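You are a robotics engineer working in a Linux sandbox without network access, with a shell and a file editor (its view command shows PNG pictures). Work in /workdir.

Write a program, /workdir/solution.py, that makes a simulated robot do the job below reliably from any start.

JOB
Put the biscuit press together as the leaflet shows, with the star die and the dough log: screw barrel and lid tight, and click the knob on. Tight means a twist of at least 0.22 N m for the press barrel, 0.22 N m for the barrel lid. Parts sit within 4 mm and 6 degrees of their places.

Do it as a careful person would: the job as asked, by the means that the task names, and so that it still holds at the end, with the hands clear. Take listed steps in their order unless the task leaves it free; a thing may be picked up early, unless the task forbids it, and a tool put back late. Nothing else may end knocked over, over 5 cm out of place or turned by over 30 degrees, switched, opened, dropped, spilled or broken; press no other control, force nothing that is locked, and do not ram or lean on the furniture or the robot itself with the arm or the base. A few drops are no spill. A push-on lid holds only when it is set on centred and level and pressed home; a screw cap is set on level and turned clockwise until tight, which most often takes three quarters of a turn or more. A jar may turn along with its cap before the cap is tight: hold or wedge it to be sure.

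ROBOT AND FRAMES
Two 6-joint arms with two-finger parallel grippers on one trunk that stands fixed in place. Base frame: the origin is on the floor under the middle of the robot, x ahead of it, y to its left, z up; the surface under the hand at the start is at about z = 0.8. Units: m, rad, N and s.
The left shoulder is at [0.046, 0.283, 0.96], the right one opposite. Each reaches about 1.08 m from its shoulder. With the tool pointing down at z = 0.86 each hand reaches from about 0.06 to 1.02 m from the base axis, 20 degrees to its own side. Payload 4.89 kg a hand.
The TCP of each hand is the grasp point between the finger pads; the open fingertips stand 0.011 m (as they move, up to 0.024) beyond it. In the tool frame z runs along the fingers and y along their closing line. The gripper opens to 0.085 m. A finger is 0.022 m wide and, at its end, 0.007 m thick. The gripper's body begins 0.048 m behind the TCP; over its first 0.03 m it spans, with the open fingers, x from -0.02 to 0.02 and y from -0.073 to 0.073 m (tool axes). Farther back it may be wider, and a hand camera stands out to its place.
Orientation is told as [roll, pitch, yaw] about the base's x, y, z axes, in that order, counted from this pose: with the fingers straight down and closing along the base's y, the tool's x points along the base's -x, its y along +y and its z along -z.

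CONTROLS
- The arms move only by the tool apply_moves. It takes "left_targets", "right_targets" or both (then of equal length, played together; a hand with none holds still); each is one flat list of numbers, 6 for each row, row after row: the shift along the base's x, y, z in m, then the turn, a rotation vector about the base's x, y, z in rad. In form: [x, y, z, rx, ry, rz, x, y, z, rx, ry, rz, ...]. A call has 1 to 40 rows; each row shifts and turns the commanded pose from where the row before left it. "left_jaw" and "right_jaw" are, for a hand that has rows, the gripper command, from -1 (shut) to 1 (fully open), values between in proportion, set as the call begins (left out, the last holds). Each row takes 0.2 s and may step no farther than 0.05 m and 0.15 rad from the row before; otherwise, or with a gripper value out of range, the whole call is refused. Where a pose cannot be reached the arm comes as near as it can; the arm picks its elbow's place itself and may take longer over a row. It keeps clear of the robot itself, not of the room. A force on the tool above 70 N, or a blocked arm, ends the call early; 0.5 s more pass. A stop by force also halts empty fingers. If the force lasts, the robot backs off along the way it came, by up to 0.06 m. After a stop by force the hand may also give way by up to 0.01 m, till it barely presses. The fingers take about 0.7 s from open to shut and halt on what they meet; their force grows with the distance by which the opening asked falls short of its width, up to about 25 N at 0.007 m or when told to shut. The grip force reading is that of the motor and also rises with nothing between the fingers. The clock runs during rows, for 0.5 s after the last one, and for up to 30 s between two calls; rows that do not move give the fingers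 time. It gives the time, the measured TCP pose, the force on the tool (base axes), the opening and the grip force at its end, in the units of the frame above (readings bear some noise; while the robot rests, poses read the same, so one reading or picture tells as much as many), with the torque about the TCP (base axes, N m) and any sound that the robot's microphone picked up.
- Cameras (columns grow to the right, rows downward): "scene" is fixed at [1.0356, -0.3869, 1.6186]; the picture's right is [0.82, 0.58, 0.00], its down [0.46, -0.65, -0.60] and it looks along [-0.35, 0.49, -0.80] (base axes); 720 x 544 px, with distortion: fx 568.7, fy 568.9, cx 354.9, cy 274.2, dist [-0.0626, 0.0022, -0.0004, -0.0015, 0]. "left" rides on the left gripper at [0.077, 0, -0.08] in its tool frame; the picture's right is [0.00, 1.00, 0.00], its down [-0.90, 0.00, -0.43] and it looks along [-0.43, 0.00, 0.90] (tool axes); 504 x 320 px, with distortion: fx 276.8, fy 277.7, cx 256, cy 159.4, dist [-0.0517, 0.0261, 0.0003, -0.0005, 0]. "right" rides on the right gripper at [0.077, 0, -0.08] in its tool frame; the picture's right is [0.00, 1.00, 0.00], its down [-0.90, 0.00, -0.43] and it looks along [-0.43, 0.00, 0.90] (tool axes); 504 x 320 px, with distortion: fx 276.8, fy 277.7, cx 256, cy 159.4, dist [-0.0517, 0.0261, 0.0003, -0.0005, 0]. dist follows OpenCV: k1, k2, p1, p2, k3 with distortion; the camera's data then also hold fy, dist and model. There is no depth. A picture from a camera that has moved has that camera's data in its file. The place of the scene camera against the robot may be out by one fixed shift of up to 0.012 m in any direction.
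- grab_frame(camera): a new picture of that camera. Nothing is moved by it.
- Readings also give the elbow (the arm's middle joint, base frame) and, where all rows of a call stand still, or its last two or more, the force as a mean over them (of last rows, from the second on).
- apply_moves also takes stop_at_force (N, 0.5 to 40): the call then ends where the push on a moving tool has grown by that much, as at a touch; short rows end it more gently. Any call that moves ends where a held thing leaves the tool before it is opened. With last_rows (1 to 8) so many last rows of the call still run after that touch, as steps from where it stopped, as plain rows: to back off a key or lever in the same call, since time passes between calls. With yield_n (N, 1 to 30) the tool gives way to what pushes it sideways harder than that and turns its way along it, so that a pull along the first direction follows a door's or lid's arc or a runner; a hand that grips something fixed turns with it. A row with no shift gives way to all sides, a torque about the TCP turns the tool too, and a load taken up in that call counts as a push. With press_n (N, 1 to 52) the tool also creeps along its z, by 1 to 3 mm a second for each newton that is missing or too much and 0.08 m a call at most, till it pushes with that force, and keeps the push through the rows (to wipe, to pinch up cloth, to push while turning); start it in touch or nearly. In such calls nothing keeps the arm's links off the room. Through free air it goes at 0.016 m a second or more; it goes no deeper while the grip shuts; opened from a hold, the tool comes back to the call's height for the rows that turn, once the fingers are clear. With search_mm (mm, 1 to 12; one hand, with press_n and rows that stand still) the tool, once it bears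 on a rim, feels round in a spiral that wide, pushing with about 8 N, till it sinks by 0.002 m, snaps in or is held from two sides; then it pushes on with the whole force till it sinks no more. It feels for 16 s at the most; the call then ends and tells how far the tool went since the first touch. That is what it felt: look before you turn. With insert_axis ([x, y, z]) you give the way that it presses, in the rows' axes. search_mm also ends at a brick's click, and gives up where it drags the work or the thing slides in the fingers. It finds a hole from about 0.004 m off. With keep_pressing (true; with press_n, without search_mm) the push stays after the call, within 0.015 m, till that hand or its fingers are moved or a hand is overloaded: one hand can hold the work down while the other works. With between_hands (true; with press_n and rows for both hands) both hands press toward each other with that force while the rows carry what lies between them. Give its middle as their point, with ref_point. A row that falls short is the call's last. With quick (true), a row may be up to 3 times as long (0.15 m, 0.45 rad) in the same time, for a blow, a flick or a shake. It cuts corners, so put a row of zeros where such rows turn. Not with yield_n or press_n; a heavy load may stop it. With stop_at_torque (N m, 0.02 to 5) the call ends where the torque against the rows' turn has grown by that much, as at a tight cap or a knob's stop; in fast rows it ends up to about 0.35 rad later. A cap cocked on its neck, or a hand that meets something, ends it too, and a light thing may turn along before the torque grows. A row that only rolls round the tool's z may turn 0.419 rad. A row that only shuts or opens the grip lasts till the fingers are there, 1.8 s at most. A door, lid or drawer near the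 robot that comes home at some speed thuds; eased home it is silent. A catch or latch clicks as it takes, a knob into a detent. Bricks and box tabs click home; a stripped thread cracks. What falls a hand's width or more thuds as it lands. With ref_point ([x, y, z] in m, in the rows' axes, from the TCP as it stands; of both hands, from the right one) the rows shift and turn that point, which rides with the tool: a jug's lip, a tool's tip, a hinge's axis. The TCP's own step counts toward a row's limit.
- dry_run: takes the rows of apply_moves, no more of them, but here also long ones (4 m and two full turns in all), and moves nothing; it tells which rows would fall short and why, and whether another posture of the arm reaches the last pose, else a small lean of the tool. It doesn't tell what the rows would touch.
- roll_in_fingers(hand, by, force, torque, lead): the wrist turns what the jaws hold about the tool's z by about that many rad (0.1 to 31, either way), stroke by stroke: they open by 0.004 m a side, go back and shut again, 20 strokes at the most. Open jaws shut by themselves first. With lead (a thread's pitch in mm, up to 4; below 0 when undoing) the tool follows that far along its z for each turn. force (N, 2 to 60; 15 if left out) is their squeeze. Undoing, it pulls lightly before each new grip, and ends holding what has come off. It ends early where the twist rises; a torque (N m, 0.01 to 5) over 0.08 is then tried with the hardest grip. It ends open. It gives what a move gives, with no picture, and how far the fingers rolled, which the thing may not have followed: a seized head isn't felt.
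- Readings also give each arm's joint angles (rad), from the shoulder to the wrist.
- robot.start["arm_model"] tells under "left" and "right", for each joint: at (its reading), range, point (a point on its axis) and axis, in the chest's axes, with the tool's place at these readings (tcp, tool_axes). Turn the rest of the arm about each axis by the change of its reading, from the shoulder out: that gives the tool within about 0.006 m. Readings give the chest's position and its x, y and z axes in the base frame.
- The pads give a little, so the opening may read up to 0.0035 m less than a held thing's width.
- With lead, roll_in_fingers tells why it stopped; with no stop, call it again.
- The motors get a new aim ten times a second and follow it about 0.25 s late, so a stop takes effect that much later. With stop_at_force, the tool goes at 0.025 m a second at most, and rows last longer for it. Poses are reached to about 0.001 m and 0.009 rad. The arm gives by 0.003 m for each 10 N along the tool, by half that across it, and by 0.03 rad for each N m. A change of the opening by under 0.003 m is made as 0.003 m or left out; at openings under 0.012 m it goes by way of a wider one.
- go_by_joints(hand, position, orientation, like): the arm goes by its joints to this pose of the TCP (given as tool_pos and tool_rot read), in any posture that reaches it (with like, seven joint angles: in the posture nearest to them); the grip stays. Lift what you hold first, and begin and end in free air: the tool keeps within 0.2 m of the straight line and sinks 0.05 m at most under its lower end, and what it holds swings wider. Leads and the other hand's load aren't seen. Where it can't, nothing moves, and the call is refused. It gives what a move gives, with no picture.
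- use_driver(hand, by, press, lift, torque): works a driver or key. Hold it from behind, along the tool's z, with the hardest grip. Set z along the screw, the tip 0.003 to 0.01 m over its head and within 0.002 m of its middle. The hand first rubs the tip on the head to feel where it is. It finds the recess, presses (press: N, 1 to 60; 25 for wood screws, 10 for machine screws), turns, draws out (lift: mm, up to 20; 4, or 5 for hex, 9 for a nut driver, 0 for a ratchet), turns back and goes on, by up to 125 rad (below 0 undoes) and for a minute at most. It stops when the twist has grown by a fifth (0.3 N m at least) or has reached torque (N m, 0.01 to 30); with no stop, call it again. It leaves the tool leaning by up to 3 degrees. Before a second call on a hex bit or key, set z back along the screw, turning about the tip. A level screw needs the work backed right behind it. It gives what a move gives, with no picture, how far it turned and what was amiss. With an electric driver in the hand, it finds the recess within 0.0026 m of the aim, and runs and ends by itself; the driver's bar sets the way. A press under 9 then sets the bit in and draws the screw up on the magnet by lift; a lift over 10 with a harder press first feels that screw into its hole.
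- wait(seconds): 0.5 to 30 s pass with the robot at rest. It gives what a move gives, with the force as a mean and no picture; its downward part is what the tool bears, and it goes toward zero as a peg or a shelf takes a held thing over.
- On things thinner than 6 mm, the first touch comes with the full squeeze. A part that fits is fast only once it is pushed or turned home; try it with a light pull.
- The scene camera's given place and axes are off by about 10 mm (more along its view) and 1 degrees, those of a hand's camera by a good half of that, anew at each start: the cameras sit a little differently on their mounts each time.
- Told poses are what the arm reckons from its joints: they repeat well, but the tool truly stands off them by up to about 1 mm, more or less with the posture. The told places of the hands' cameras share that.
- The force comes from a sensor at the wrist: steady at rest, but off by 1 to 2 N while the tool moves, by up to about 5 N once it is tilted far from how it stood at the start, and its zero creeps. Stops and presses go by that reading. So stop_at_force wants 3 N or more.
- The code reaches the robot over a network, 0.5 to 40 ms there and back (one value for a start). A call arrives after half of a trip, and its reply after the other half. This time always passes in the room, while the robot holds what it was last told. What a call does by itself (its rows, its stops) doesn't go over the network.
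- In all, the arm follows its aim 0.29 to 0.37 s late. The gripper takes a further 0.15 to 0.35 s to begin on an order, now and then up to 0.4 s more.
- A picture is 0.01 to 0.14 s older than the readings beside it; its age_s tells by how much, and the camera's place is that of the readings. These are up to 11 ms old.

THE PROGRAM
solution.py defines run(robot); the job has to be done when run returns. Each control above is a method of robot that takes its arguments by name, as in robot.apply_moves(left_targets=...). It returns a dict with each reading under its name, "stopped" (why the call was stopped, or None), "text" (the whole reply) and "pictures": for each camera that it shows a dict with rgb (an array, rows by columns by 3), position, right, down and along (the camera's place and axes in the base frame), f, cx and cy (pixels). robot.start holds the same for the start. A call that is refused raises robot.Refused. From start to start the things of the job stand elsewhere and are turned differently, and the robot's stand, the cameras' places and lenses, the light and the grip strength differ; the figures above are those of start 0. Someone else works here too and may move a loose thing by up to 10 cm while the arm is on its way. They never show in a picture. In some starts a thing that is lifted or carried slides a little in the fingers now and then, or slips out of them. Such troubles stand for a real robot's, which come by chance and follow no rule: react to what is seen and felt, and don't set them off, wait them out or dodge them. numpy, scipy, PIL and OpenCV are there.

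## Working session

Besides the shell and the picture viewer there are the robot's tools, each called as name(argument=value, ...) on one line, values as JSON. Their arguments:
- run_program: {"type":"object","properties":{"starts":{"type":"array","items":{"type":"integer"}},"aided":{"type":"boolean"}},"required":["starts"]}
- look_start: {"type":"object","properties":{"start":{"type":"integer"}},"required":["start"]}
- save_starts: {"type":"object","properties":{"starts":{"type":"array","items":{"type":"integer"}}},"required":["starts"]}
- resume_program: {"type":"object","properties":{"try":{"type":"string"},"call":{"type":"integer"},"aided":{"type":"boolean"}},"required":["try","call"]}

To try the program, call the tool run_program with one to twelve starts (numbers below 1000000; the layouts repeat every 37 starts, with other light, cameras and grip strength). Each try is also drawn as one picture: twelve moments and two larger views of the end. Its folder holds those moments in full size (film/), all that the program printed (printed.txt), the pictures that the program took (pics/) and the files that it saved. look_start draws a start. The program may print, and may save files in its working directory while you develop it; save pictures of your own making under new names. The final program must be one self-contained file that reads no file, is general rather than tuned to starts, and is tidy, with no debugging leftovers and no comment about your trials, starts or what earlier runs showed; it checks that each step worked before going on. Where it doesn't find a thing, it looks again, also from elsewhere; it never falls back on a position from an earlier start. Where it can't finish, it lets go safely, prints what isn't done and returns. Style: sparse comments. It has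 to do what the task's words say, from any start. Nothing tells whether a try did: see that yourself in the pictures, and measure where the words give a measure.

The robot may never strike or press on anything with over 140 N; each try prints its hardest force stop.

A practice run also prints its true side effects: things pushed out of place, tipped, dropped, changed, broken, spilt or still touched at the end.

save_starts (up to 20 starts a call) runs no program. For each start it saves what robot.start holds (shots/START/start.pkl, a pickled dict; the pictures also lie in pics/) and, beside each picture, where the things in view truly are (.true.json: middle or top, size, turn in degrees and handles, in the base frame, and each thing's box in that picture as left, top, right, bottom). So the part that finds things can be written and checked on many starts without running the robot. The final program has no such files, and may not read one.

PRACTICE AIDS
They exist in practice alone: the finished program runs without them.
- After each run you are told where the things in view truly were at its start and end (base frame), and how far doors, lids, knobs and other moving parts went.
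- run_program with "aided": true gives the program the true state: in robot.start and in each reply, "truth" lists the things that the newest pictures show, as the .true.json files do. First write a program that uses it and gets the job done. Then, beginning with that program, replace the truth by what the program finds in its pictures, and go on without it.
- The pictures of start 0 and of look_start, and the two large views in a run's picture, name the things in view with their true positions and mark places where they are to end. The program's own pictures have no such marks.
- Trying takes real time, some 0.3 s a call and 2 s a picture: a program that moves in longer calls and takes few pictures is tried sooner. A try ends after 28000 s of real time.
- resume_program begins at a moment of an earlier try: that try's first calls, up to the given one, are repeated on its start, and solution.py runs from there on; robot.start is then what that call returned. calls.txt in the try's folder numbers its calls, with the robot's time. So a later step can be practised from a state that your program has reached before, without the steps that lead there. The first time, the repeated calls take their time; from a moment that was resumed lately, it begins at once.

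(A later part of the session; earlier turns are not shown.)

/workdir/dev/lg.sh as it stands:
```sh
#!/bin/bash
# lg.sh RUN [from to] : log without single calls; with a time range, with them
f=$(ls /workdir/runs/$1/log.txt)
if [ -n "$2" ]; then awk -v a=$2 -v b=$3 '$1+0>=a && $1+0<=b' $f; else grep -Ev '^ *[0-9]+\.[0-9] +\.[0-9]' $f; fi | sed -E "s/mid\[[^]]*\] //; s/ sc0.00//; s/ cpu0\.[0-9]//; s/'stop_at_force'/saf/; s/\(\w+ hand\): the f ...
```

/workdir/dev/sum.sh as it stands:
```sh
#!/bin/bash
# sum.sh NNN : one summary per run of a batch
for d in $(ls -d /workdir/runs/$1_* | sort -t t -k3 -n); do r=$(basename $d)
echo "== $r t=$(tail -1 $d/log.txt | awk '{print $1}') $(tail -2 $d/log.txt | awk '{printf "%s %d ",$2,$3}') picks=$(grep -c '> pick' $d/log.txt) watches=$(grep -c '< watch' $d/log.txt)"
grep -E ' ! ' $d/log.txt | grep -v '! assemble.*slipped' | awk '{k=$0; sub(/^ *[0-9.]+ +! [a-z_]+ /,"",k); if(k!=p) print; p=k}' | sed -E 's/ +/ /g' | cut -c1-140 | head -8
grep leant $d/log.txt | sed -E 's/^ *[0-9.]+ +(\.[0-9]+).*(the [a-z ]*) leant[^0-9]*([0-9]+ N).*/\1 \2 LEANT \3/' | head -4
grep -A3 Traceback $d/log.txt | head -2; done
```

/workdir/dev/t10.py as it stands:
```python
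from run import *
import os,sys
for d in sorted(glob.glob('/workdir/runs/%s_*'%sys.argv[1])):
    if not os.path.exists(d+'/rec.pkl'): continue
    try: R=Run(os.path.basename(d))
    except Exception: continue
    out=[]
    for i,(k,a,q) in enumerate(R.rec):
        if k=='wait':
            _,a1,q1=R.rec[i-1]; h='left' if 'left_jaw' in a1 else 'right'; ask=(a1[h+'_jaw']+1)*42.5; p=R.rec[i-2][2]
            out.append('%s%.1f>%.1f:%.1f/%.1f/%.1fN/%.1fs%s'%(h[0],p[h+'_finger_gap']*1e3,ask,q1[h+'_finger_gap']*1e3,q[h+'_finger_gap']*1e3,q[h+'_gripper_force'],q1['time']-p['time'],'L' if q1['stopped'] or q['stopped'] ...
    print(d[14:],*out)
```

run_program(starts=[34,10,21,23,24,26,27,28,13], aided=true)

```text
start 34: the program ran to its end; ended at 1363 s after 476 calls; force stops 0; side effects: none; picture: runs/032_start34/film.png
truly, at the start (base frame, m): biscuit press stand middle [0.81, 0.02, 0.849], turned 90.0 degrees; star die middle [0.956, -0.024, 0.818], turned 42.0 degrees; chilled dough log middle [0.844, -0.179, 0.837], turned 169.0 degrees; press piston middle [0.907, 0.302, 0.837], turned -54.0 degrees; stop collar middle [0.84, -0.084, 0.82], turned 49.0 degrees; press barrel middle [0.765, 0.155, 0.856], turned 90.0 degrees; barrel lid middle [0.923, 0.213, 0.82], turned -69.0 degrees; press knob middle [0.967, 0.063, 0.826], turned 44.0 degrees; press leaflet middle [0.575, 0.004, 0.933], turned 90.0 degrees; flower die middle [0.755, -0.16, 0.818], turned 90.0 degrees; weighing scale middle [0.662, -0.4, 0.858], turned -90.0 degrees; scale tare key middle [0.534, -0.44, 0.865], slid to -0.0 (shut 0.0, open 0.002); dough block middle [0.529, 0.292, 0.811]; dough block middle [0.625, 0.309, 0.811]; rough dough lump middle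 [0.53, 0.375, 0.814]; ribbon die middle [0.9, -0.095, 0.818], turned 90.0 degrees
truly, at the end (base frame, m): biscuit press stand middle [0.81, 0.02, 0.849], turned 87.0 degrees; press piston middle [0.811, 0.02, 0.983], turned -61.0 degrees; stop collar middle [0.811, 0.02, 0.976], turned 102.0 degrees; press barrel middle [0.81, 0.02, 0.918], turned 85.0 degrees; barrel lid middle [0.81, 0.02, 0.959], turned -86.0 degrees; press knob middle [0.811, 0.02, 1.024], turned 46.0 degrees; scale tare key middle [0.534, -0.44, 0.865], slid to -0.0 (shut 0.0, open 0.002); scale power key middle [0.534, -0.491, 0.865], slid to -0.0 (shut 0.0, open 0.002)
truly, parts that move: scale tare key slides from 0 (shut) to 2 (open) mm: -0 at the start, -0 to -0 on the way, -0 at the end; scale power key slides from 0 (shut) to 2 (open) mm: -0 at the start, -0 to -0 on the way, -0 at the end
The press is put together.

start 10: the program ran to its end; ended at 1424 s after 504 calls; force stops 0; side effects: none; picture: runs/032_start10/film.png
truly, at the start (base frame, m): biscuit press stand middle [0.697, 0.057, 0.849], turned 1.0 degrees; star die middle [0.825, 0.03, 0.818], turned -179.0 degrees; chilled dough log middle [0.622, -0.044, 0.837], turned -72.0 degrees; press piston middle [0.803, 0.345, 0.837], turned -6.0 degrees; stop collar middle [0.823, -0.144, 0.82], turned -158.0 degrees; press barrel middle [0.671, 0.31, 0.835], turned 86.0 degrees; barrel lid middle [0.81, 0.128, 0.82], turned 178.0 degrees; press knob middle [0.891, 0.151, 0.814], turned -15.0 degrees; weighing scale middle [0.562, -0.35, 0.858], turned -90.0 degrees; scale tare key middle [0.434, -0.39, 0.865], slid to -0.0 (shut 0.0, open 0.002); scale power key middle [0.434,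 -0.441, 0.865], slid to -0.0 (shut 0.0, open 0.002); press leaflet middle [0.475, 0.06, 0.933], turned 90.0 degrees; flower die middle [0.655, -0.11, 0.818], turned 90.0 degrees; dough block middle [0.525, 0.359, 0.811]; dough block middle [0.43, 0.342, 0.811]; rough dough lump middle [0.43, 0.425, 0.814]
truly, at the end (base frame, m): biscuit press stand middle [0.697, 0.057, 0.849], turned -2.0 degrees; press piston middle [0.697, 0.057, 0.983], turned -29.0 degrees; stop collar middle [0.697, 0.057, 0.976], turned -134.0 degrees; press barrel middle [0.697, 0.057, 0.918], turned 97.0 degrees; barrel lid middle [0.697, 0.057, 0.959], turned 177.0 degrees; press knob middle [0.697, 0.057, 1.024], turned -21.0 degrees; scale power key middle [0.434, -0.441, 0.865], slid to -0.0 (shut 0.0, open 0.002); scale tare key middle [0.434, -0.39, 0.865], slid to -0.0 (shut 0.0, open 0.002); rough dough lump middle [0.43, 0.425, 0.814]; dough ball middle [0.447, 0.509, 0.819]; dough ball middle [0.435, 0.58, 0.818]
truly, parts that move: scale tare key slides from 0 (shut) to 2 (open) mm: -0 at the start, -0 to -0 on the way, -0 at the end; scale power key slides from 0 (shut) to 2 (open) mm: -0 at the start, -0 to -0 on the way, -0 at the end
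The press is put together.

start 21: the program ran to its end; ended at 1513 s after 539 calls; force stops 0; side effects: none; picture: runs/032_start21/film.png
truly, at the start (base frame, m): biscuit press stand middle [0.76, -0.03, 0.849], turned 90.0 degrees; star die middle [0.785, -0.21, 0.818], turned 90.0 degrees; chilled dough log middle [0.925, -0.15, 0.837], turned 99.0 degrees; press piston middle [0.866, 0.254, 0.837], turned -79.0 degrees; stop collar middle [0.856, -0.249, 0.82], turned -87.0 degrees; press barrel middle [0.745, 0.112, 0.842], turned -40.0 degrees; barrel lid middle [0.838, 0.168, 0.82], turned 163.0 degrees; press knob middle [0.94, 0.195, 0.816], turned 161.0 degrees; press leaflet middle [0.525, -0.04, 0.933], turned 90.0 degrees; weighing scale middle [0.612, -0.45, 0.858], turned -90.0 degrees; flower die middle [0.705, -0.21, 0.818], turned 90.0 degrees; dough block middle [0.479, 0.242, 0.811]; dough block middle [0.575, 0.259, 0.811]; rough dough lump middle [0.48, 0.325, 0.814]; dough ball middle [0.753, 0.255, 0.82]; dough ball middle [0.678, 0.343, 0.817]
truly, at the end (base frame, m): biscuit press stand middle [0.758, -0.03, 0.849], turned 84.0 degrees; press piston middle [0.759, -0.03, 0.983], turned -110.0 degrees; stop collar middle [0.759, -0.03, 0.976], turned -66.0 degrees; press barrel middle [0.758, -0.03, 0.918], turned 45.0 degrees; barrel lid middle [0.758, -0.03, 0.959], turned 142.0 degrees; press knob middle [0.759, -0.03, 1.024], turned 33.0 degrees; scale tare key middle [0.484, -0.49, 0.865], slid to -0.0 (shut 0.0, open 0.002); scale power key middle [0.484, -0.541, 0.865], slid to -0.0 (shut 0.0, open 0.002)
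truly, parts that move: scale tare key slides from 0 (shut) to 2 (open) mm: -0 at the start, -0 to -0 on the way, -0 at the end; scale power key slides from 0 (shut) to 2 (open) mm: -0 at the start, -0 to -0 on the way, -0 at the end
The press is put together.

start 23: the program ran to its end; ended at 1505 s after 550 calls; force stops 0; side effects: none; picture: runs/032_start23/film.png
truly, at the start (base frame, m): biscuit press stand middle [0.726, 0.001, 0.849], turned 178.0 degrees; star die middle [0.77, -0.215, 0.818], turned -125.0 degrees; chilled dough log middle [0.7, -0.109, 0.837], turned 121.0 degrees; press piston middle [0.628, 0.182, 0.849], turned -77.0 degrees; stop collar middle [0.848, -0.273, 0.811], turned 3.0 degrees; press barrel middle [0.729, 0.14, 0.842], turned 130.0 degrees; barrel lid middle [0.793, 0.247, 0.808], turned -23.0 degrees; press knob middle [0.876, 0.019, 0.826], turned 30.0 degrees; dough block middle [0.525, 0.259, 0.811]; flower die middle [0.655, -0.21, 0.818], turned 90.0 degrees; dough ball middle [0.703, 0.255, 0.82]; press leaflet middle [0.474, -0.042, 0.933], turned 90.0 degrees; dough ball middle [0.628, 0.343, 0.817]; dough block middle [0.429, 0.242, 0.811]; weighing scale middle [0.562, -0.45, 0.858], turned -90.0 degrees; dough ball middle [0.697, 0.333, 0.82]
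truly, at the end (base frame, m): biscuit press stand middle [0.726, 0.0, 0.849], turned 173.0 degrees; press piston middle [0.727, 0.0, 0.983], turned -105.0 degrees; stop collar middle [0.727, 0.0, 0.976], turned -161.0 degrees; press barrel middle [0.726, 0.0, 0.918], turned 51.0 degrees; barrel lid middle [0.726, 0.0, 0.959], turned -30.0 degrees; press knob middle [0.727, 0.0, 1.024], turned 38.0 degrees; scale tare key middle [0.434, -0.49, 0.865], slid to -0.0 (shut 0.0, open 0.002); scale power key middle [0.434, -0.541, 0.865], slid to -0.0 (shut 0.0, open 0.002); dough ball middle [0.435, 0.48, 0.818]; dough ball middle [0.447, 0.409, 0.819]; weighing scale middle [0.562, -0.45, 0.858], turned -90.0 degrees; dough ball middle [0.506, 0.467, 0.818]
truly, parts that move: scale tare key slides from 0 (shut) to 2 (open) mm: -0 at the start, -0 to -0 on the way, -0 at the end; scale power key slides from 0 (shut) to 2 (open) mm: -0 at the start, -0 to -0 on the way, -0 at the end
The press is put together.

start 24: the program ran to its end; ended at 2254 s after 796 calls; force stops 0; side effects: none; picture: runs/032_start24/film.png
truly, at the start (base frame, m): biscuit press stand middle [0.66, 0.12, 0.849], turned 90.0 degrees; star die middle [0.685, -0.06, 0.818], turned 90.0 degrees; chilled dough log middle [0.765, 0.073, 0.837], turned 143.0 degrees; press piston middle [0.715, 0.408, 0.813], turned 2.0 degrees; stop collar middle [0.683, -0.004, 0.82], turned 151.0 degrees; press barrel middle [0.57, 0.338, 0.84], turned 172.0 degrees; barrel lid middle [0.777, 0.154, 0.82], turned 168.0 degrees; press knob middle [0.807, 0.378, 0.814], turned -166.0 degrees; weighing scale middle [0.512, -0.3, 0.858], turned -90.0 degrees; dough ball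 middle [0.653, 0.405, 0.82]; wooden biscuit press middle [0.785, -0.355, 0.843], turned -90.0 degrees; dough ball middle [0.647, 0.483, 0.82]; dough block middle [0.474, 0.409, 0.811]; dough ball middle [0.578, 0.493, 0.817]; press leaflet middle [0.433, 0.113, 0.933], turned 88.0 degrees; small blue board middle [0.69, 0.12, 0.806], turned 90.0 degrees
truly, at the end (base frame, m): biscuit press stand middle [0.661, 0.12, 0.849], turned 82.0 degrees; press piston middle [0.661, 0.121, 0.983], turned -60.0 degrees; stop collar middle [0.661, 0.12, 0.976], turned 139.0 degrees; press barrel middle [0.661, 0.12, 0.918], turned 0.0 degrees; barrel lid middle [0.661, 0.12, 0.959], turned 172.0 degrees; press knob middle [0.661, 0.121, 1.024], turned 102.0 degrees; scale power key middle [0.384, -0.391, 0.865], slid to -0.0 (shut 0.0, open 0.002); scale tare key middle [0.384, -0.34, 0.865], slid to -0.0 (shut 0.0, open 0.002); rough dough lump middle [0.38, 0.475, 0.814]; dough block middle [0.379, 0.392, 0.811]; dough ball middle [0.397, 0.559, 0.819]; dough block middle [0.474, 0.409, 0.811]; dough ball middle [0.479, 0.553, 0.819]; weighing scale middle [0.512, -0.3, 0.858], turned -90.0 degrees
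truly, parts that move: scale tare key slides from 0 (shut) to 2 (open) mm: -0 at the start, -0 to -0 on the way, -0 at the end; scale power key slides from 0 (shut) to 2 (open) mm: -0 at the start, -0 to -0 on the way, -0 at the end
Looking again: the log has slipped out of the fingers
Looking again: the log has slipped out of the fingers
The press is put together.

start 26: the program ran to its end; ended at 1369 s after 487 calls; force stops 0; side effects: none; picture: runs/032_start26/film.png
truly, at the start (base frame, m): biscuit press stand middle [0.71, -0.03, 0.849], turned 90.0 degrees; star die middle [0.735, -0.21, 0.818], turned 90.0 degrees; chilled dough log middle [0.864, -0.042, 0.837], turned -96.0 degrees; press piston middle [0.74, 0.178, 0.849], turned 147.0 degrees; stop collar middle [0.789, -0.208, 0.82], turned 23.0 degrees; press barrel middle [0.665, 0.105, 0.856], turned 90.0 degrees; barrel lid middle [0.825, 0.079, 0.82], turned 15.0 degrees; press knob middle [0.909, -0.108, 0.814], turned 91.0 degrees; dough block middle [0.525, 0.259, 0.811]; press leaflet middle [0.463, -0.047, 0.933], turned 90.0 degrees; dough block middle [0.429, 0.242, 0.811]; dough ball middle [0.703, 0.255, 0.82]; rough dough lump middle [0.43, 0.325, 0.814]; dough ball middle [0.628, 0.343, 0.817]; weighing scale middle [0.562, -0.45, 0.858], turned -90.0 degrees; dough ball middle [0.697, 0.333, 0.82]
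truly, at the end (base frame, m): biscuit press stand middle [0.712, -0.03, 0.849], turned 80.0 degrees; press piston middle [0.712, -0.031, 0.983], turned 131.0 degrees; stop collar middle [0.713, -0.031, 0.976], turned 13.0 degrees; press barrel middle [0.712, -0.03, 0.918], turned 66.0 degrees; barrel lid middle [0.712, -0.03, 0.959], turned 1.0 degrees; press knob middle [0.712, -0.031, 1.024], turned 107.0 degrees; scale tare key middle [0.434, -0.49, 0.865], slid to -0.0 (shut 0.0, open 0.002); scale power key middle [0.434, -0.541, 0.865], slid to -0.0 (shut 0.0, open 0.002); dough ball middle [0.435, 0.48, 0.818]; dough ball middle [0.447, 0.409, 0.819]; weighing scale middle [0.562, -0.45, 0.858], turned -90.0 degrees; dough ball middle [0.506, 0.467, 0.818]
truly, parts that move: scale tare key slides from 0 (shut) to 2 (open) mm: -0 at the start, -0 to -0 on the way, -0 at the end; scale power key slides from 0 (shut) to 2 (open) mm: -0 at the start, -0 to -0 on the way, -0 at the end
The press is put together.

start 27: the program ran to its end; ended at 1446 s after 501 calls; force stops 0; side effects: none; picture: runs/032_start27/film.png
truly, at the start (base frame, m): biscuit press stand middle [0.76, -0.03, 0.849], turned 90.0 degrees; star die middle [0.785, -0.21, 0.818], turned 90.0 degrees; chilled dough log middle [0.854, -0.061, 0.837], turned -65.0 degrees; press piston middle [0.829, 0.231, 0.837], turned 8.0 degrees; stop collar middle [0.928, -0.066, 0.82], turned -49.0 degrees; press barrel middle [0.677, 0.133, 0.841], turned 147.0 degrees; barrel lid middle [0.801, 0.139, 0.82], turned 59.0 degrees; press knob middle [0.899, 0.247, 0.814], turned -61.0 degrees; press leaflet middle [0.525, -0.04, 0.933], turned 90.0 degrees;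 dough ball middle [0.678, 0.343, 0.817]; dough block middle [0.574, 0.259, 0.811]; dough ball middle [0.579, 0.403, 0.819]; dough ball middle [0.747, 0.333, 0.82]; dough ball middle [0.645, 0.435, 0.819]; dough ball middle [0.753, 0.255, 0.82]; dough ball middle [0.722, 0.415, 0.819]
truly, at the end (base frame, m): biscuit press stand middle [0.761, -0.03, 0.849], turned 81.0 degrees; press piston middle [0.761, -0.029, 0.983], turned -24.0 degrees; stop collar middle [0.762, -0.029, 0.976], turned -54.0 degrees; press barrel middle [0.761, -0.03, 0.918], turned 61.0 degrees; barrel lid middle [0.761, -0.03, 0.959], turned 36.0 degrees; press knob middle [0.761, -0.029, 1.024], turned -82.0 degrees; scale tare key middle [0.484, -0.49, 0.865], slid to -0.0 (shut 0.0, open 0.002); scale power key middle [0.484, -0.541, 0.865], slid to -0.0 (shut 0.0, open 0.002); dough ball middle [0.485, 0.48, 0.818]; dough ball middle [0.497, 0.409, 0.819]
truly, parts that move: scale tare key slides from 0 (shut) to 2 (open) mm: -0 at the start, -0 to -0 on the way, -0 at the end; scale power key slides from 0 (shut) to 2 (open) mm: -0 at the start, -0 to -0 on the way, -0 at the end
The press is put together.

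start 28: the program ran to its end; ended at 1554 s after 560 calls; force stops 0; side effects: none; picture: runs/032_start28/film.png
truly, at the start (base frame, m): biscuit press stand middle [0.61, 0.02, 0.849], turned 90.0 degrees; star die middle [0.77, -0.192, 0.818], turned -91.0 degrees; chilled dough log middle [0.595, -0.09, 0.837], turned 90.0 degrees; press piston middle [0.712, 0.291, 0.837], turned 168.0 degrees; stop collar middle [0.485, -0.111, 0.811], turned -89.0 degrees; press barrel middle [0.552, 0.17, 0.842], turned 51.0 degrees; barrel lid middle [0.659, 0.178, 0.82], turned 172.0 degrees; press knob middle [0.809, 0.136, 0.814], turned -102.0 degrees; dough ball middle [0.603, 0.305, 0.82]; dough ball middle [0.597, 0.383, 0.82]; dough ball middle [0.528, 0.393, 0.817]; white thread middle [0.686, 0.408, 0.801]; dough ball middle [0.572, 0.465, 0.819]; flower die middle [0.555, -0.16, 0.818], turned 90.0 degrees; weighing scale middle [0.462, -0.4, 0.858], turned -90.0 degrees; wooden biscuit press middle [0.735, -0.455, 0.843], turned -90.0 degrees
truly, at the end (base frame, m): biscuit press stand middle [0.61, 0.019, 0.849], turned 81.0 degrees; press piston middle [0.61, 0.02, 0.983], turned 130.0 degrees; stop collar middle [0.61, 0.02, 0.976], turned 59.0 degrees; press barrel middle [0.61, 0.019, 0.918], turned -47.0 degrees; barrel lid middle [0.61, 0.019, 0.959], turned 152.0 degrees; press knob middle [0.61, 0.02, 1.024], turned -129.0 degrees; scale tare key middle [0.334, -0.44, 0.865], slid to -0.0 (shut 0.0, open 0.002); scale power key middle [0.334, -0.491, 0.865], slid to -0.0 (shut 0.0, open 0.002); weighing scale middle [0.462, -0.4, 0.858], turned -90.0 degrees; dough ball middle [0.347, 0.459, 0.819]; dough ball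 middle [0.429, 0.453, 0.819]; dough ball middle [0.406, 0.518, 0.818]; dough ball middle [0.335, 0.53, 0.818]; rough dough lump middle [0.33, 0.375, 0.814]; dough ball middle [0.495, 0.485, 0.819]; dough ball middle [0.331, 0.612, 0.818]
truly, parts that move: scale tare key slides from 0 (shut) to 2 (open) mm: -0 at the start, -0 to -0 on the way, -0 at the end; scale power key slides from 0 (shut) to 2 (open) mm: -0 at the start, -0 to -0 on the way, -0 at the end
The press is put together.

start 13: the program ran to its end; ended at 1686 s after 586 calls; force stops 0; side effects: none; picture: runs/032_start13/film.png
truly, at the start (base frame, m): biscuit press stand middle [0.71, 0.12, 0.849], turned 90.0 degrees; star die middle [0.789, -0.11, 0.814], turned 78.0 degrees; chilled dough log middle [0.808, 0.077, 0.837], turned 37.0 degrees; press piston middle [0.66, 0.335, 0.849], turned -23.0 degrees; stop collar middle [0.878, -0.001, 0.82], turned -125.0 degrees; press barrel middle [0.737, 0.242, 0.842], turned -65.0 degrees; barrel lid middle [0.821, 0.266, 0.82], turned -102.0 degrees; press knob middle [0.871, 0.383, 0.814], turned -85.0 degrees; weighing scale middle [0.562, -0.3, 0.858], turned -90.0 degrees; scale tare key middle [0.434, -0.34, 0.865], slid to -0.0 (shut 0.0, open 0.002); flower die middle [0.655, -0.06, 0.818], turned 90.0 degrees; dough ball middle [0.703, 0.405, 0.82]; scale power key middle [0.434, -0.391, 0.865], slid to -0.0 (shut 0.0, open 0.002); press leaflet middle [0.475, 0.11, 0.933], turned 90.0 degrees; dough block middle [0.524, 0.409, 0.811]; dough ball middle [0.628, 0.493, 0.817]
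truly, at the end (base frame, m): biscuit press stand middle [0.71, 0.12, 0.849], turned 87.0 degrees; press piston middle [0.711, 0.12, 0.983], turned -60.0 degrees; stop collar middle [0.71, 0.12, 0.976], turned -116.0 degrees; press barrel middle [0.71, 0.12, 0.918], turned 68.0 degrees; barrel lid middle [0.71, 0.12, 0.959], turned -106.0 degrees; press knob middle [0.711, 0.12, 1.024], turned -149.0 degrees; scale power key middle [0.434, -0.391, 0.865], slid to -0.0 (shut 0.0, open 0.002); scale tare key middle [0.434, -0.34, 0.865], slid to -0.0 (shut 0.0, open 0.002); rough dough lump middle [0.43, 0.475, 0.814]; dough block middle [0.429, 0.392, 0.811]; dough ball middle [0.447, 0.559, 0.819]
truly, parts that move: scale tare key slides from 0 (shut) to 2 (open) mm: -0 at the start, -0 to -0 on the way, -0 at the end; scale power key slides from 0 (shut) to 2 (open) mm: -0 at the start, -0 to -0 on the way, -0 at the end
Looking again: the knob has slipped out of the fingers
The press is put together.
```

```bash
cd /workdir; dev/sum.sh 032
```

```text
== 032_start10 t=1424.5 cpu 175 maxrss 298  picks=8 watches=16
== 032_start13 t=1686.3 cpu 195 maxrss 296  picks=9 watches=16
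1328.3 ! pick the knob has slipped out of the fingers
== 032_start21 t=1512.7 cpu 182 maxrss 298  picks=9 watches=17
== 032_start23 t=1505.1 cpu 209 maxrss 293  picks=9 watches=17
== 032_start24 t=2254.2 cpu 319 maxrss 297  picks=13 watches=20
 707.8 ! pick the log has slipped out of the fingers
== 032_start26 t=1368.8 cpu 167 maxrss 292  picks=7 watches=15
== 032_start27 t=1446.1 cpu 163 maxrss 298  picks=8 watches=16
== 032_start28 t=1553.8 cpu 228 maxrss 292  picks=10 watches=17
 397.8 ! pick the barrel is no longer where it was
== 032_start34 t=1363.2 cpu 146 maxrss 295  picks=7 watches=15
```

```bash
cd /workdir; python3 dev/t10.py 032; dev/lg.sh 032_start24 690 712 | cut -c1-190;  dev/lg.sh 032_start24 | awk '$1>700 && $1<1420' | grep -v "^ [a-z]" | grep -v "= " | cut -c1-150; dev/lg.sh 032_start13 1305 1330 | cut -c1-190
```

```text
032_start10 l41.2>36.4:36.9/36.9/0.5N/1.3s
032_start13 l41.1>36.2:35.4/35.4/1.8N/1.3s
032_start21 r41.3>36.4:36.9/36.9/1.3N/1.2s
032_start23 r41.6>36.3:34.7/34.7/2.9N/1.2s
032_start24 l41.2>36.2:36.7/36.7/1.4N/1.3s l41.2>36.2:36.4/36.4/0.9N/1.1s r41.2>36.2:36.4/36.4/0.8N/1.1s l41.2>36.2:36.7/36.7/1.6N/1.3s
032_start26 r42.0>36.5:36.0/36.0/1.2N/1.4s
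032_start27 r41.2>36.4:36.3/36.3/1.1N/1.0s
032_start28 r41.1>36.3:36.4/36.4/0.4N/1.1s
032_start34 r40.8>36.0:35.9/35.9/0.4N/1.3s
 695.7 .240 l 29 {'left_jaw': 0.294} [776.9 -1.5 912.5] F [1.0 1.6 0.8] g 55.3 
 695.7 .241 pic left
 697.3 .242 l 4 {'left_jaw': 0.294} [765.0 73.0 908.6] F [1.1 1.1 0.3] g 55.3 
 697.3 .243 pic left
 697.3 = pick log tilt0.0 sc0.68 ERR[-0.4 0.0 0.4] ttilt0 agree0.54 
 698.5 .244 l 2 [764.6 73.1 896.7] F [1.3 1.1 0.6] g 55.3 
 700.3 .245 l 4 {saf: 6} [764.7 73.1 872.0] F [1.0 0.8 0.4] g 55.3 
 701.6 .246 l 3 {saf: 6} [764.6 73.0 869.2] F [1.2 1.2 0.5] g 55.3 
 701.6 .247 pic left
 701.6 = pick log tilt0.0 sc0.68 ERR[-0.4 -0.1 0.4] ttilt0 agree0.51 
 701.6 .248 pic left
 701.6 < seen_width 39.2
 703.5 .249 l 2 {'left_jaw': -0.031} [764.7 73.1 869.2] F [1.3 1.2 0.9] g 41.2 
 704.8 .250 l 1 {'left_jaw': -0.148} [764.7 73.1 869.5] F [1.4 1.3 0.7] g 36.7 
 707.8 .252 l 5 [764.4 73.0 908.5] F [1.3 1.0 -0.4] g 36.4 ['stopped in row 5 (left hand): the held thing left the tool; the commanded pose is now the ']
 707.8 .253 pic left
 707.8 ! pick the log has slipped out of the fingers
 707.8 ! assemble the log has slipped out of the fingers
 701.6 < seen_width 39.2
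 707.8 ! pick the log has slipped out of the fingers
 707.8 ! assemble the log has slipped out of the fingers
 713.8 > survey 
 865.7 < survey 
 865.7 > assemble log
 865.7 > stands_on_press log
 888.3 < stands_on_press False None | stand tilt0.0 sc0.38 ERR[-1.1 -0.8 -0.5] ttilt0 yaw87.8 cpu2.2
 888.3 > locate log
 901.9 < locate log tilt0.0 sc0.70 ERR[-1.0 0.1 0.4] ttilt0 cpu1.0
 909.0 < plan_move cost2.12 left tilt0 open55 lean0 hold[0.0 0.0 57.3] cpu6.8
 909.0 > pick log
 928.3 < seen_width 39.2
 934.2 ! pick the log has slipped out of the fingers
 934.2 ! assemble the log has slipped out of the fingers
 940.2 > survey 
1093.4 < survey 
1093.4 > assemble log
1093.4 > stands_on_press log
1115.3 < stands_on_press False None | stand tilt0.0 sc0.37 ERR[-1.0 -0.8 -0.5] ttilt0 yaw87.9 cpu2.0
1115.3 > locate log
1128.9 < locate log tilt89.3 sc0.76 ERR[-0.1 -0.2 -7.6] ttilt90
1135.9 < plan_move none
1135.9 < plan_move cost4.72 right tilt21 open55 lean70 hold[-23.5 0.0 24.8] cpu7.5
1135.9 > pick log
1157.4 < seen_width 39.2
1163.7 < pick 
1163.7 > set_down 
1188.0 < watch 3 views log tilt3.6 ERR[1.0 -1.1 1.1] ttilt180 hold[-35.4 -0.3 36.4] lean66.4 sc0.30 cpu1.2
1193.3 > let_go log tilt0.1 ERR[0.7 -0.3 -0.3] ttilt180 rel[55.8 -183.6 -0.8]
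1196.5 > locate log
1209.1 < locate log tilt0.0 sc0.68 ERR[-0.4 -0.1 0.4] ttilt180
1216.8 < plan_move cost2.06 left tilt0 open55 lean0 hold[0.0 0.0 57.3] cpu5.3
1216.8 > pick log
1235.6 < seen_width 39.2
1241.8 < pick 
1241.8 > insert 
1270.3 < watch 3 views log tilt1.1 ERR[-0.3 0.6 1.0] ttilt180 hold[-0.3 0.4 57.1] lean1.0 sc0.54 cpu2.9
1270.3 < find_mouth [0.0 0.0] standERR[-1.0 -0.8 -0.5] ttilt0 cpu2.9
1292.9 < watch 3 views log tilt1.5 ERR[-0.4 0.2 1.6] ttilt179 hold[-0.6 0.7 56.7] lean2.2 sc0.51 cpu2.3
1292.9 < find_mouth [0.0 0.0] standERR[-1.0 -0.8 -0.5] ttilt0 cpu2.3
1330.0 < watch 3 views log tilt2.1 ERR[-0.3 0.2 -0.1] ttilt177 hold[-0.6 0.8 57.8] lean0.2 sc0.56 cpu2.0
1330.0 > let_go log tilt2.1 ERR[-0.3 0.2 -0.1] ttilt177 rel[-0.1 0.2 120.9]
1334.1 > stands_on_press log
1348.7 < stands_on_press True None | stand tilt0.0 sc0.37 ERR[-0.9 -0.5 -0.5] ttilt0 yaw87.8 cpu2.1
1348.7 > assemble piston
1348.7 > locate piston
1362.9 < locate piston tilt103.5 sc0.52 ERR[-0.1 -0.9 -1.9] ttilt103 cpu1.1
1369.0 < plan_move none
1369.0 < plan_move cost5.02 left tilt34 open26 lean70 hold[-39.2 0.0 33.7] cpu16.9
1369.0 > pick piston
1400.9 < pick 
1400.9 > set_down 
1309.3 .442 l 23 [360.1 459.5 1240.0] F [0.2 -0.1 0.7] g 84.7 
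1309.3 < plan_move cost2.14 left tilt0 open54 lean0 hold[0.0 0.0 37.4] cpu2.4
1309.3 > pick knob
1317.3 .443 l 24 {'left_jaw': 0.271} [913.5 444.5 880.5] F [-0.2 -0.7 1.1] g 54.1 
1317.3 .444 pic left
1318.9 .445 l 4 {'left_jaw': 0.271} [871.6 382.8 874.8] F [0.3 -0.1 0.9] g 54.1 
1318.9 .446 pic left
1318.9 = pick knob tilt0.0 sc0.63 ERR[0.4 0.2 0.6] ttilt0 agree0.71 
1320.0 .447 l 2 [871.8 383.2 864.7] F [0.1 -0.8 1.0] g 54.1 
1321.9 .448 l 4 {saf: 6} [871.3 383.9 840.2] F [0.5 -0.4 0.6] g 54.1 
1323.0 .449 l 2 {saf: 6} [871.2 383.7 839.5] F [-0.1 -0.7 0.7] g 54.1 
1324.3 .450 l 3 {saf: 6} [871.1 383.7 837.6] F [0.0 -0.6 0.8] g 54.1 
1324.3 .451 pic left
1324.3 = pick knob tilt0.0 sc0.63 ERR[0.4 0.2 0.6] ttilt0 agree0.57 
1326.8 .452 l 2 {'left_jaw': -1.0} [871.1 383.7 837.6] F [-0.3 -0.8 0.8] g 37.7 
1328.3 .453 l 5 [871.7 382.8 874.8] F [-0.3 -0.3 1.0] g 26.5 ['stopped in row 5 (left hand): the held thing left the tool; the commanded pose is now the ']
1328.3 ! pick the knob has slipped out of the fingers
1328.3 ! assemble the knob has slipped out of the fingers
```

run_program(starts=[29,32,33,35,36,37,39,43,51], aided=true)

```text
start 29: the program ran to its end; ended at 1450 s after 509 calls; force stops 0; side effects: none; picture: runs/033_start29/film.png
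truly, at the start (base frame, m): biscuit press stand middle [0.71, 0.12, 0.849], turned 90.0 degrees; star die middle [0.78, -0.087, 0.818], turned 147.0 degrees; chilled dough log middle [0.851, -0.06, 0.837], turned -111.0 degrees; press piston middle [0.633, 0.365, 0.842], turned -29.0 degrees; stop collar middle [0.794, 0.085, 0.82], turned -92.0 degrees; press barrel middle [0.807, 0.41, 0.83], turned 154.0 degrees; barrel lid middle [0.808, 0.257, 0.82], turned -74.0 degrees; press knob middle [0.892, 0.246, 0.814], turned 41.0 degrees; press leaflet middle [0.475, 0.11, 0.933], turned 90.0 degrees; weighing scale middle [0.562, -0.3, 0.858], turned -90.0 degrees; scale tare key middle [0.434, -0.34, 0.865], slid to -0.0 (shut 0.0, open 0.002); flower die middle [0.655, -0.06, 0.818], turned 90.0 degrees; dough block middle [0.429, 0.392, 0.811]; dough block middle [0.524, 0.409, 0.811]; scale power key middle [0.434, -0.391, 0.865], slid to -0.0 (shut 0.0, open 0.002); rough dough lump middle [0.43, 0.475, 0.814]
truly, at the end (base frame, m): biscuit press stand middle [0.709, 0.121, 0.849], turned 78.0 degrees; press piston middle [0.709, 0.122, 0.983], turned -142.0 degrees; stop collar middle [0.709, 0.122, 0.976], turned -115.0 degrees; press barrel middle [0.709, 0.121, 0.918], turned -31.0 degrees; barrel lid middle [0.709, 0.121, 0.959], turned -91.0 degrees; press knob middle [0.709, 0.122, 1.024], turned 32.0 degrees; scale power key middle [0.434, -0.391, 0.865], slid to -0.0 (shut 0.0, open 0.002); scale tare key middle [0.434, -0.34, 0.865], slid to -0.0 (shut 0.0, open 0.002); rough dough lump middle [0.43, 0.475, 0.814]; dough block middle [0.429, 0.392, 0.811]; dough ball middle [0.447, 0.559, 0.819]
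truly, parts that move: scale tare key slides from 0 (shut) to 2 (open) mm: -0 at the start, -0 to -0 on the way, -0 at the end; scale power key slides from 0 (shut) to 2 (open) mm: -0 at the start, -0 to -0 on the way, -0 at the end
The press is put together.

start 32: the program ran to its end; ended at 1834 s after 645 calls; force stops 0; side effects: none; picture: runs/033_start32/film.png
truly, at the start (base frame, m): biscuit press stand middle [0.66, -0.08, 0.849], turned 90.0 degrees; star die middle [0.685, -0.26, 0.818], turned 90.0 degrees; chilled dough log middle [0.869, -0.21, 0.82], turned -90.0 degrees; press piston middle [0.762, 0.089, 0.849], turned -125.0 degrees; stop collar middle [0.826, -0.104, 0.82], turned 60.0 degrees; press barrel middle [0.621, 0.083, 0.842], turned -73.0 degrees; barrel lid middle [0.751, 0.194, 0.808], turned -16.0 degrees; press knob middle [0.784, -0.049, 0.826], turned -149.0 degrees; flower die middle [0.605, -0.26, 0.818], turned 90.0 degrees; dough ball middle [0.653, 0.205, 0.82]; dough ball middle [0.647, 0.283, 0.82]; press leaflet middle [0.436, -0.094, 0.933], turned 91.0 degrees; dough ball middle [0.578, 0.293, 0.817]; weighing scale middle [0.512, -0.5, 0.858], turned -90.0 degrees; ribbon die middle [0.75, -0.195, 0.818], turned 90.0 degrees; dough block middle [0.475, 0.209, 0.811]
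truly, at the end (base frame, m): biscuit press stand middle [0.661, -0.08, 0.849], turned 85.0 degrees; press piston middle [0.662, -0.079, 0.983], turned -141.0 degrees; stop collar middle [0.662, -0.08, 0.976], turned 55.0 degrees; press barrel middle [0.661, -0.08, 0.918], turned -58.0 degrees; barrel lid middle [0.661, -0.08, 0.959], turned -42.0 degrees; press knob middle [0.662, -0.079, 1.024], turned -148.0 degrees; scale tare key middle [0.384, -0.54, 0.865], slid to -0.0 (shut 0.0, open 0.002); scale power key middle [0.384, -0.591, 0.865], slid to -0.0 (shut 0.0, open 0.002); weighing scale middle [0.512, -0.5, 0.858], turned -90.0 degrees
truly, parts that move: scale tare key slides from 0 (shut) to 2 (open) mm: -0 at the start, -0 to -0 on the way, -0 at the end; scale power key slides from 0 (shut) to 2 (open) mm: -0 at the start, -0 to -0 on the way, -0 at the end
Looking again: there is no place to put the log down
The press is put together.

start 33: the program ran to its end; ended at 1420 s after 498 calls; force stops 0; side effects: none; picture: runs/033_start33/film.png
truly, at the start (base frame, m): biscuit press stand middle [0.667, 0.018, 0.849], turned 89.0 degrees; star die middle [0.688, -0.162, 0.818], turned 89.0 degrees; chilled dough log middle [0.812, -0.02, 0.837], turned 154.0 degrees; press piston middle [0.594, 0.235, 0.849], turned 174.0 degrees; stop collar middle [0.827, -0.114, 0.82], turned 2.0 degrees; press barrel middle [0.624, 0.154, 0.856], turned 89.0 degrees; barrel lid middle [0.718, 0.21, 0.82], turned 124.0 degrees; press knob middle [0.852, 0.047, 0.814], turned -62.0 degrees; press leaflet middle [0.437, 0.006, 0.933], turned 89.0 degrees; dough block middle [0.475, 0.309, 0.811]; dough ball middle [0.653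, 0.305, 0.82]; flower die middle [0.608, -0.161, 0.818], turned 89.0 degrees; dough block middle [0.379, 0.292, 0.811]; weighing scale middle [0.512, -0.4, 0.858], turned -90.0 degrees; dough ball middle [0.578, 0.393, 0.817]; dough ball middle [0.647, 0.383, 0.82]
truly, at the end (base frame, m): biscuit press stand middle [0.666, 0.018, 0.849], turned 80.0 degrees; press piston middle [0.666, 0.018, 0.983], turned 157.0 degrees; stop collar middle [0.667, 0.018, 0.976], turned 14.0 degrees; press barrel middle [0.666, 0.018, 0.918], turned 69.0 degrees; barrel lid middle [0.666, 0.018, 0.959], turned 95.0 degrees; press knob middle [0.666, 0.018, 1.024], turned -92.0 degrees; scale tare key middle [0.384, -0.44, 0.865], slid to -0.0 (shut 0.0, open 0.002); scale power key middle [0.384, -0.491, 0.865], slid to -0.0 (shut 0.0, open 0.002); weighing scale middle [0.512, -0.4, 0.858], turned -90.0 degrees; dough ball middle [0.397, 0.459, 0.819]; dough ball middle [0.385, 0.53, 0.818]; rough dough lump middle [0.38, 0.375, 0.814]; dough ball middle [0.456, 0.517, 0.818]; dough ball middle [0.479, 0.453, 0.819]; dough ball middle [0.381, 0.612, 0.818]
truly, parts that move: scale tare key slides from 0 (shut) to 2 (open) mm: -0 at the start, -0 to -0 on the way, -0 at the end; scale power key slides from 0 (shut) to 2 (open) mm: -0 at the start, -0 to -0 on the way, -0 at the end
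The press is put together.

start 35: the program ran to its end; ended at 1724 s after 601 calls; force stops 0; side effects: none; picture: runs/033_start35/film.png
truly, at the start (base frame, m): biscuit press stand middle [0.71, 0.02, 0.849], turned 90.0 degrees; star die middle [0.793, -0.205, 0.816], turned 22.0 degrees; chilled dough log middle [0.718, -0.112, 0.837], turned 82.0 degrees; press piston middle [0.757, 0.229, 0.849], turned -29.0 degrees; stop collar middle [0.851, -0.111, 0.82], turned 2.0 degrees; press barrel middle [0.658, 0.176, 0.842], turned -81.0 degrees; barrel lid middle [0.785, 0.13, 0.82], turned 90.0 degrees; press knob middle [0.928, 0.01, 0.814], turned -174.0 degrees; press leaflet middle [0.478, 0.004, 0.933], turned 90.0 degrees; dough block middle [0.525, 0.309, 0.811]; dough block middle [0.429, 0.292, 0.811]; dough ball middle [0.703, 0.305, 0.82]; rough dough lump middle [0.43, 0.375, 0.814]; flower die middle [0.655, -0.16, 0.818], turned 90.0 degrees; dough ball middle [0.628, 0.393, 0.817]; weighing scale middle [0.562, -0.4, 0.858], turned -90.0 degrees
truly, at the end (base frame, m): biscuit press stand middle [0.71, 0.02, 0.849], turned 90.0 degrees; press piston middle [0.71, 0.02, 0.983], turned -44.0 degrees; stop collar middle [0.71, 0.02, 0.976], turned 23.0 degrees; press barrel middle [0.71, 0.02, 0.918], turned 95.0 degrees; barrel lid middle [0.71, 0.02, 0.959], turned 70.0 degrees; press knob middle [0.71, 0.02, 1.024], turned -152.0 degrees; scale tare key middle [0.434, -0.44, 0.865], slid to -0.0 (shut 0.0, open 0.002); scale power key middle [0.434, -0.491, 0.865], slid to -0.0 (shut 0.0, open 0.002); dough ball middle [0.447, 0.459, 0.819]; dough ball middle [0.435, 0.53, 0.818]; rough dough lump middle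 [0.43, 0.375, 0.814]; weighing scale middle [0.562, -0.4, 0.858], turned -90.0 degrees
truly, parts that move: scale tare key slides from 0 (shut) to 2 (open) mm: -0 at the start, -0 to -0 on the way, -0 at the end; scale power key slides from 0 (shut) to 2 (open) mm: -0 at the start, -0 to -0 on the way, -0 at the end
Looking again: the die can't be brought over the press
The press is put together.

start 36: the program ran to its end; ended at 2310 s after 830 calls; force stops 0; side effects: none; picture: runs/033_start36/film.png
truly, at the start (base frame, m): biscuit press stand middle [0.71, -0.08, 0.849], turned 90.0 degrees; star die middle [0.817, -0.108, 0.818], turned -162.0 degrees; chilled dough log middle [0.811, -0.28, 0.837], turned -81.0 degrees; press piston middle [0.764, 0.124, 0.849], turned 47.0 degrees; stop collar middle [0.615, -0.141, 0.82], turned -20.0 degrees; press barrel middle [0.699, 0.042, 0.842], turned 13.0 degrees; barrel lid middle [0.817, 0.011, 0.82], turned 167.0 degrees; press knob middle [0.913, -0.039, 0.814], turned 51.0 degrees; weighing scale middle [0.562, -0.5, 0.858], turned -90.0 degrees; scale tare key middle [0.434, -0.54, 0.865], slid to -0.0 (shut 0.0, open 0.002); dough block middle [0.524, 0.209, 0.811]; flower die middle [0.655, -0.26, 0.818], turned 90.0 degrees; dough block middle [0.429, 0.192, 0.811]; press leaflet middle [0.475, -0.09, 0.933], turned 90.0 degrees; scale power key middle [0.434, -0.591, 0.865], slid to -0.0 (shut 0.0, open 0.002); rough dough lump middle [0.43, 0.275, 0.814]
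truly, at the end (base frame, m): biscuit press stand middle [0.71, -0.08, 0.849], turned 84.0 degrees; press piston middle [0.71, -0.079, 0.983], turned 25.0 degrees; stop collar middle [0.71, -0.079, 0.976], turned -35.0 degrees; press barrel middle [0.71, -0.08, 0.918], turned 51.0 degrees; barrel lid middle [0.71, -0.08, 0.959], turned 163.0 degrees; press knob middle [0.71, -0.079, 1.024], turned 48.0 degrees; scale tare key middle [0.434, -0.54, 0.865], slid to -0.0 (shut 0.0, open 0.002); scale power key middle [0.434, -0.591, 0.865], slid to -0.0 (shut 0.0, open 0.002); dough ball middle [0.431, 0.512, 0.818]; dough ball middle [0.435, 0.43, 0.818]; dough ball middle [0.447, 0.359, 0.819]; weighing scale middle [0.562, -0.5, 0.858], turned -90.0 degrees; dough ball middle [0.506, 0.418, 0.818]
truly, parts that move: scale tare key slides from 0 (shut) to 2 (open) mm: -0 at the start, -0 to -0 on the way, -0 at the end; scale power key slides from 0 (shut) to 2 (open) mm: -0 at the start, -0 to -0 on the way, -0 at the end
Looking again: the barrel has slipped out of the fingers
Looking again: the barrel has slipped out of the fingers
Looking again: the barrel has slipped out of the fingers
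The press is put together.

start 37: the program ran to its end; ended at 1378 s after 481 calls; force stops 0; side effects: none; picture: runs/033_start37/film.png
truly, at the start (base frame, m): biscuit press stand middle [0.66, 0.02, 0.849], turned 90.0 degrees; star die middle [0.685, -0.16, 0.818], turned 90.0 degrees; chilled dough log middle [0.825, -0.104, 0.837], turned -128.0 degrees; press piston middle [0.773, 0.202, 0.849], turned -105.0 degrees; stop collar middle [0.796, -0.176, 0.82], turned 1.0 degrees; press barrel middle [0.615, 0.155, 0.856], turned 90.0 degrees; barrel lid middle [0.621, 0.237, 0.82], turned -97.0 degrees; press knob middle [0.758, 0.011, 0.826], turned 26.0 degrees; dough ball middle [0.653, 0.305, 0.82]; press leaflet middle [0.425, 0.01, 0.933], turned 90.0 degrees; weighing scale middle [0.512, -0.4, 0.858], turned -90.0 degrees; dough block middle [0.475, 0.309, 0.811]; dough ball middle [0.647, 0.383, 0.82]; dough ball middle [0.578, 0.393, 0.817]; small blue board middle [0.69, 0.02, 0.806], turned 90.0 degrees; flower die middle [0.605, -0.16, 0.818], turned 90.0 degrees
truly, at the end (base frame, m): biscuit press stand middle [0.661, 0.019, 0.849], turned 87.0 degrees; press piston middle [0.66, 0.02, 0.983], turned -136.0 degrees; stop collar middle [0.66, 0.02, 0.976], turned 23.0 degrees; press barrel middle [0.661, 0.019, 0.918], turned 81.0 degrees; barrel lid middle [0.661, 0.019, 0.959], turned -155.0 degrees; press knob middle [0.66, 0.02, 1.024], turned 9.0 degrees; scale tare key middle [0.384, -0.44, 0.865], slid to -0.0 (shut 0.0, open 0.002); scale power key middle [0.384, -0.491, 0.865], slid to -0.0 (shut 0.0, open 0.002); weighing scale middle [0.512, -0.4, 0.858], turned -90.0 degrees; rough dough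 lump middle [0.38, 0.375, 0.814]; dough ball middle [0.456, 0.517, 0.818]; dough ball middle [0.479, 0.453, 0.819]
truly, parts that move: scale tare key slides from 0 (shut) to 2 (open) mm: -0 at the start, -0 to -0 on the way, -0 at the end; scale power key slides from 0 (shut) to 2 (open) mm: -0 at the start, -0 to -0 on the way, -0 at the end
The press is put together.

start 39: the program ran to its end; ended at 1765 s after 650 calls; force stops 0; side effects: none; picture: runs/033_start39/film.png
truly, at the start (base frame, m): biscuit press stand middle [0.71, 0.12, 0.849], turned 90.0 degrees; star die middle [0.794, -0.106, 0.816], turned -107.0 degrees; chilled dough log middle [0.875, -0.078, 0.837], turned 71.0 degrees; press piston middle [0.74, 0.305, 0.849], turned 90.0 degrees; stop collar middle [0.869, -0.003, 0.82], turned 149.0 degrees; press barrel middle [0.647, 0.274, 0.842], turned -50.0 degrees; barrel lid middle [0.823, 0.32, 0.82], turned 65.0 degrees; press knob middle [0.854, 0.199, 0.826], turned 4.0 degrees; weighing scale middle [0.562, -0.3, 0.858], turned -90.0 degrees; dough block middle [0.525, 0.409, 0.811]; press leaflet middle [0.475, 0.11, 0.933], turned 90.0 degrees; dough block middle [0.43, 0.392, 0.811]; scale tare key middle [0.434, -0.34, 0.865], slid to -0.0 (shut 0.0, open 0.002); flower die middle [0.655, -0.06, 0.818], turned 90.0 degrees; rough dough lump middle [0.43, 0.475, 0.814]; dough ball middle [0.628, 0.493, 0.817]
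truly, at the end (base frame, m): biscuit press stand middle [0.709, 0.12, 0.849], turned 81.0 degrees; press piston middle [0.71, 0.121, 0.983], turned 61.0 degrees; stop collar middle [0.71, 0.121, 0.976], turned 163.0 degrees; press barrel middle [0.709, 0.12, 0.918], turned -13.0 degrees; barrel lid middle [0.709, 0.12, 0.959], turned 46.0 degrees; press knob middle [0.71, 0.121, 1.024], turned -8.0 degrees; scale power key middle [0.434, -0.391, 0.865], slid to -0.0 (shut 0.0, open 0.002); scale tare key middle [0.434, -0.34, 0.865], slid to -0.0 (shut 0.0, open 0.002); rough dough lump middle [0.43, 0.475, 0.814]; dough block middle [0.43, 0.392, 0.811]; dough ball middle [0.447, 0.559, 0.819]
truly, parts that move: scale tare key slides from 0 (shut) to 2 (open) mm: -0 at the start, -0 to -0 on the way, -0 at the end; scale power key slides from 0 (shut) to 2 (open) mm: -0 at the start, -0 to -0 on the way, -0 at the end
Looking again: the die can't be brought over the press
The press is put together.

start 43: the program ran to its end; ended at 1484 s after 512 calls; force stops 0; side effects: none; picture: runs/033_start43/film.png
truly, at the start (base frame, m): biscuit press stand middle [0.76, 0.07, 0.849], turned 90.0 degrees; star die middle [0.789, -0.121, 0.818], turned 33.0 degrees; chilled dough log middle [0.678, -0.039, 0.837], turned -64.0 degrees; press piston middle [0.783, 0.314, 0.842], turned -8.0 degrees; stop collar middle [0.766, -0.024, 0.82], turned -66.0 degrees; press barrel middle [0.677, 0.252, 0.842], turned 96.0 degrees; barrel lid middle [0.865, 0.126, 0.82], turned -21.0 degrees; press knob middle [0.967, -0.031, 0.814], turned 139.0 degrees; weighing scale middle [0.612, -0.35, 0.858], turned -90.0 degrees; scale tare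 key middle [0.484, -0.39, 0.865], slid to -0.0 (shut 0.0, open 0.002); flower die middle [0.705, -0.11, 0.818], turned 90.0 degrees; scale power key middle [0.484, -0.441, 0.865], slid to -0.0 (shut 0.0, open 0.002); press leaflet middle [0.525, 0.06, 0.933], turned 90.0 degrees; dough block middle [0.575, 0.359, 0.811]; dough block middle [0.48, 0.342, 0.811]; rough dough lump middle [0.48, 0.425, 0.814]
truly, at the end (base frame, m): biscuit press stand middle [0.76, 0.07, 0.849], turned 89.0 degrees; press piston middle [0.76, 0.069, 0.983], turned -114.0 degrees; stop collar middle [0.76, 0.069, 0.976], turned -115.0 degrees; press barrel middle [0.76, 0.07, 0.918], turned 56.0 degrees; barrel lid middle [0.76, 0.07, 0.959], turned -14.0 degrees; press knob middle [0.76, 0.069, 1.024], turned 139.0 degrees; scale power key middle [0.484, -0.441, 0.865], slid to -0.0 (shut 0.0, open 0.002); scale tare key middle [0.484, -0.39, 0.865], slid to -0.0 (shut 0.0, open 0.002); rough dough lump middle [0.48, 0.425, 0.814]; dough ball middle [0.497, 0.509, 0.819]
truly, parts that move: scale tare key slides from 0 (shut) to 2 (open) mm: -0 at the start, -0 to -0 on the way, -0 at the end; scale power key slides from 0 (shut) to 2 (open) mm: -0 at the start, -0 to -0 on the way, -0 at the end
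The press is put together.

start 51: the program ran to its end; ended at 1643 s after 577 calls; force stops 0; side effects: none; picture: runs/033_start51/film.png
truly, at the start (base frame, m): biscuit press stand middle [0.76, 0.02, 0.849], turned 90.0 degrees; star die middle [0.816, -0.167, 0.818], turned -36.0 degrees; chilled dough log middle [0.745, -0.09, 0.837], turned 90.0 degrees; press piston middle [0.731, 0.193, 0.849], turned 66.0 degrees; stop collar middle [0.632, -0.015, 0.811], turned -92.0 degrees; press barrel middle [0.881, 0.234, 0.839], turned 46.0 degrees; barrel lid middle [0.835, 0.13, 0.82], turned 90.0 degrees; press knob middle [0.953, 0.193, 0.814], turned 170.0 degrees; dough block middle [0.575, 0.309, 0.811]; weighing scale middle [0.612, -0.4, 0.858], turned -90.0 degrees; dough block middle [0.479, 0.292, 0.811]; rough dough lump middle [0.48, 0.375, 0.814]; dough ball middle [0.678, 0.393, 0.817]; dough ball middle [0.579, 0.453, 0.819]; flower die middle [0.705, -0.16, 0.818], turned 90.0 degrees; scale tare key middle [0.484, -0.44, 0.865], slid to -0.0 (shut 0.0, open 0.002)
truly, at the end (base frame, m): biscuit press stand middle [0.759, 0.021, 0.849], turned 85.0 degrees; press piston middle [0.758, 0.021, 0.983], turned 61.0 degrees; stop collar middle [0.759, 0.021, 0.976], turned -124.0 degrees; press barrel middle [0.759, 0.021, 0.918], turned -103.0 degrees; barrel lid middle [0.759, 0.021, 0.959], turned 77.0 degrees; press knob middle [0.758, 0.021, 1.024], turned 159.0 degrees; scale tare key middle [0.484, -0.44, 0.865], slid to -0.0 (shut 0.0, open 0.002); scale power key middle [0.484, -0.491, 0.865], slid to -0.0 (shut 0.0, open 0.002); dough ball middle [0.497, 0.459, 0.819]; dough ball middle [0.485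, 0.53, 0.818]
truly, parts that move: scale tare key slides from 0 (shut) to 2 (open) mm: -0 at the start, -0 to -0 on the way, -0 at the end; scale power key slides from 0 (shut) to 2 (open) mm: -0 at the start, -0 to -0 on the way, -0 at the end
The press is put together.
```

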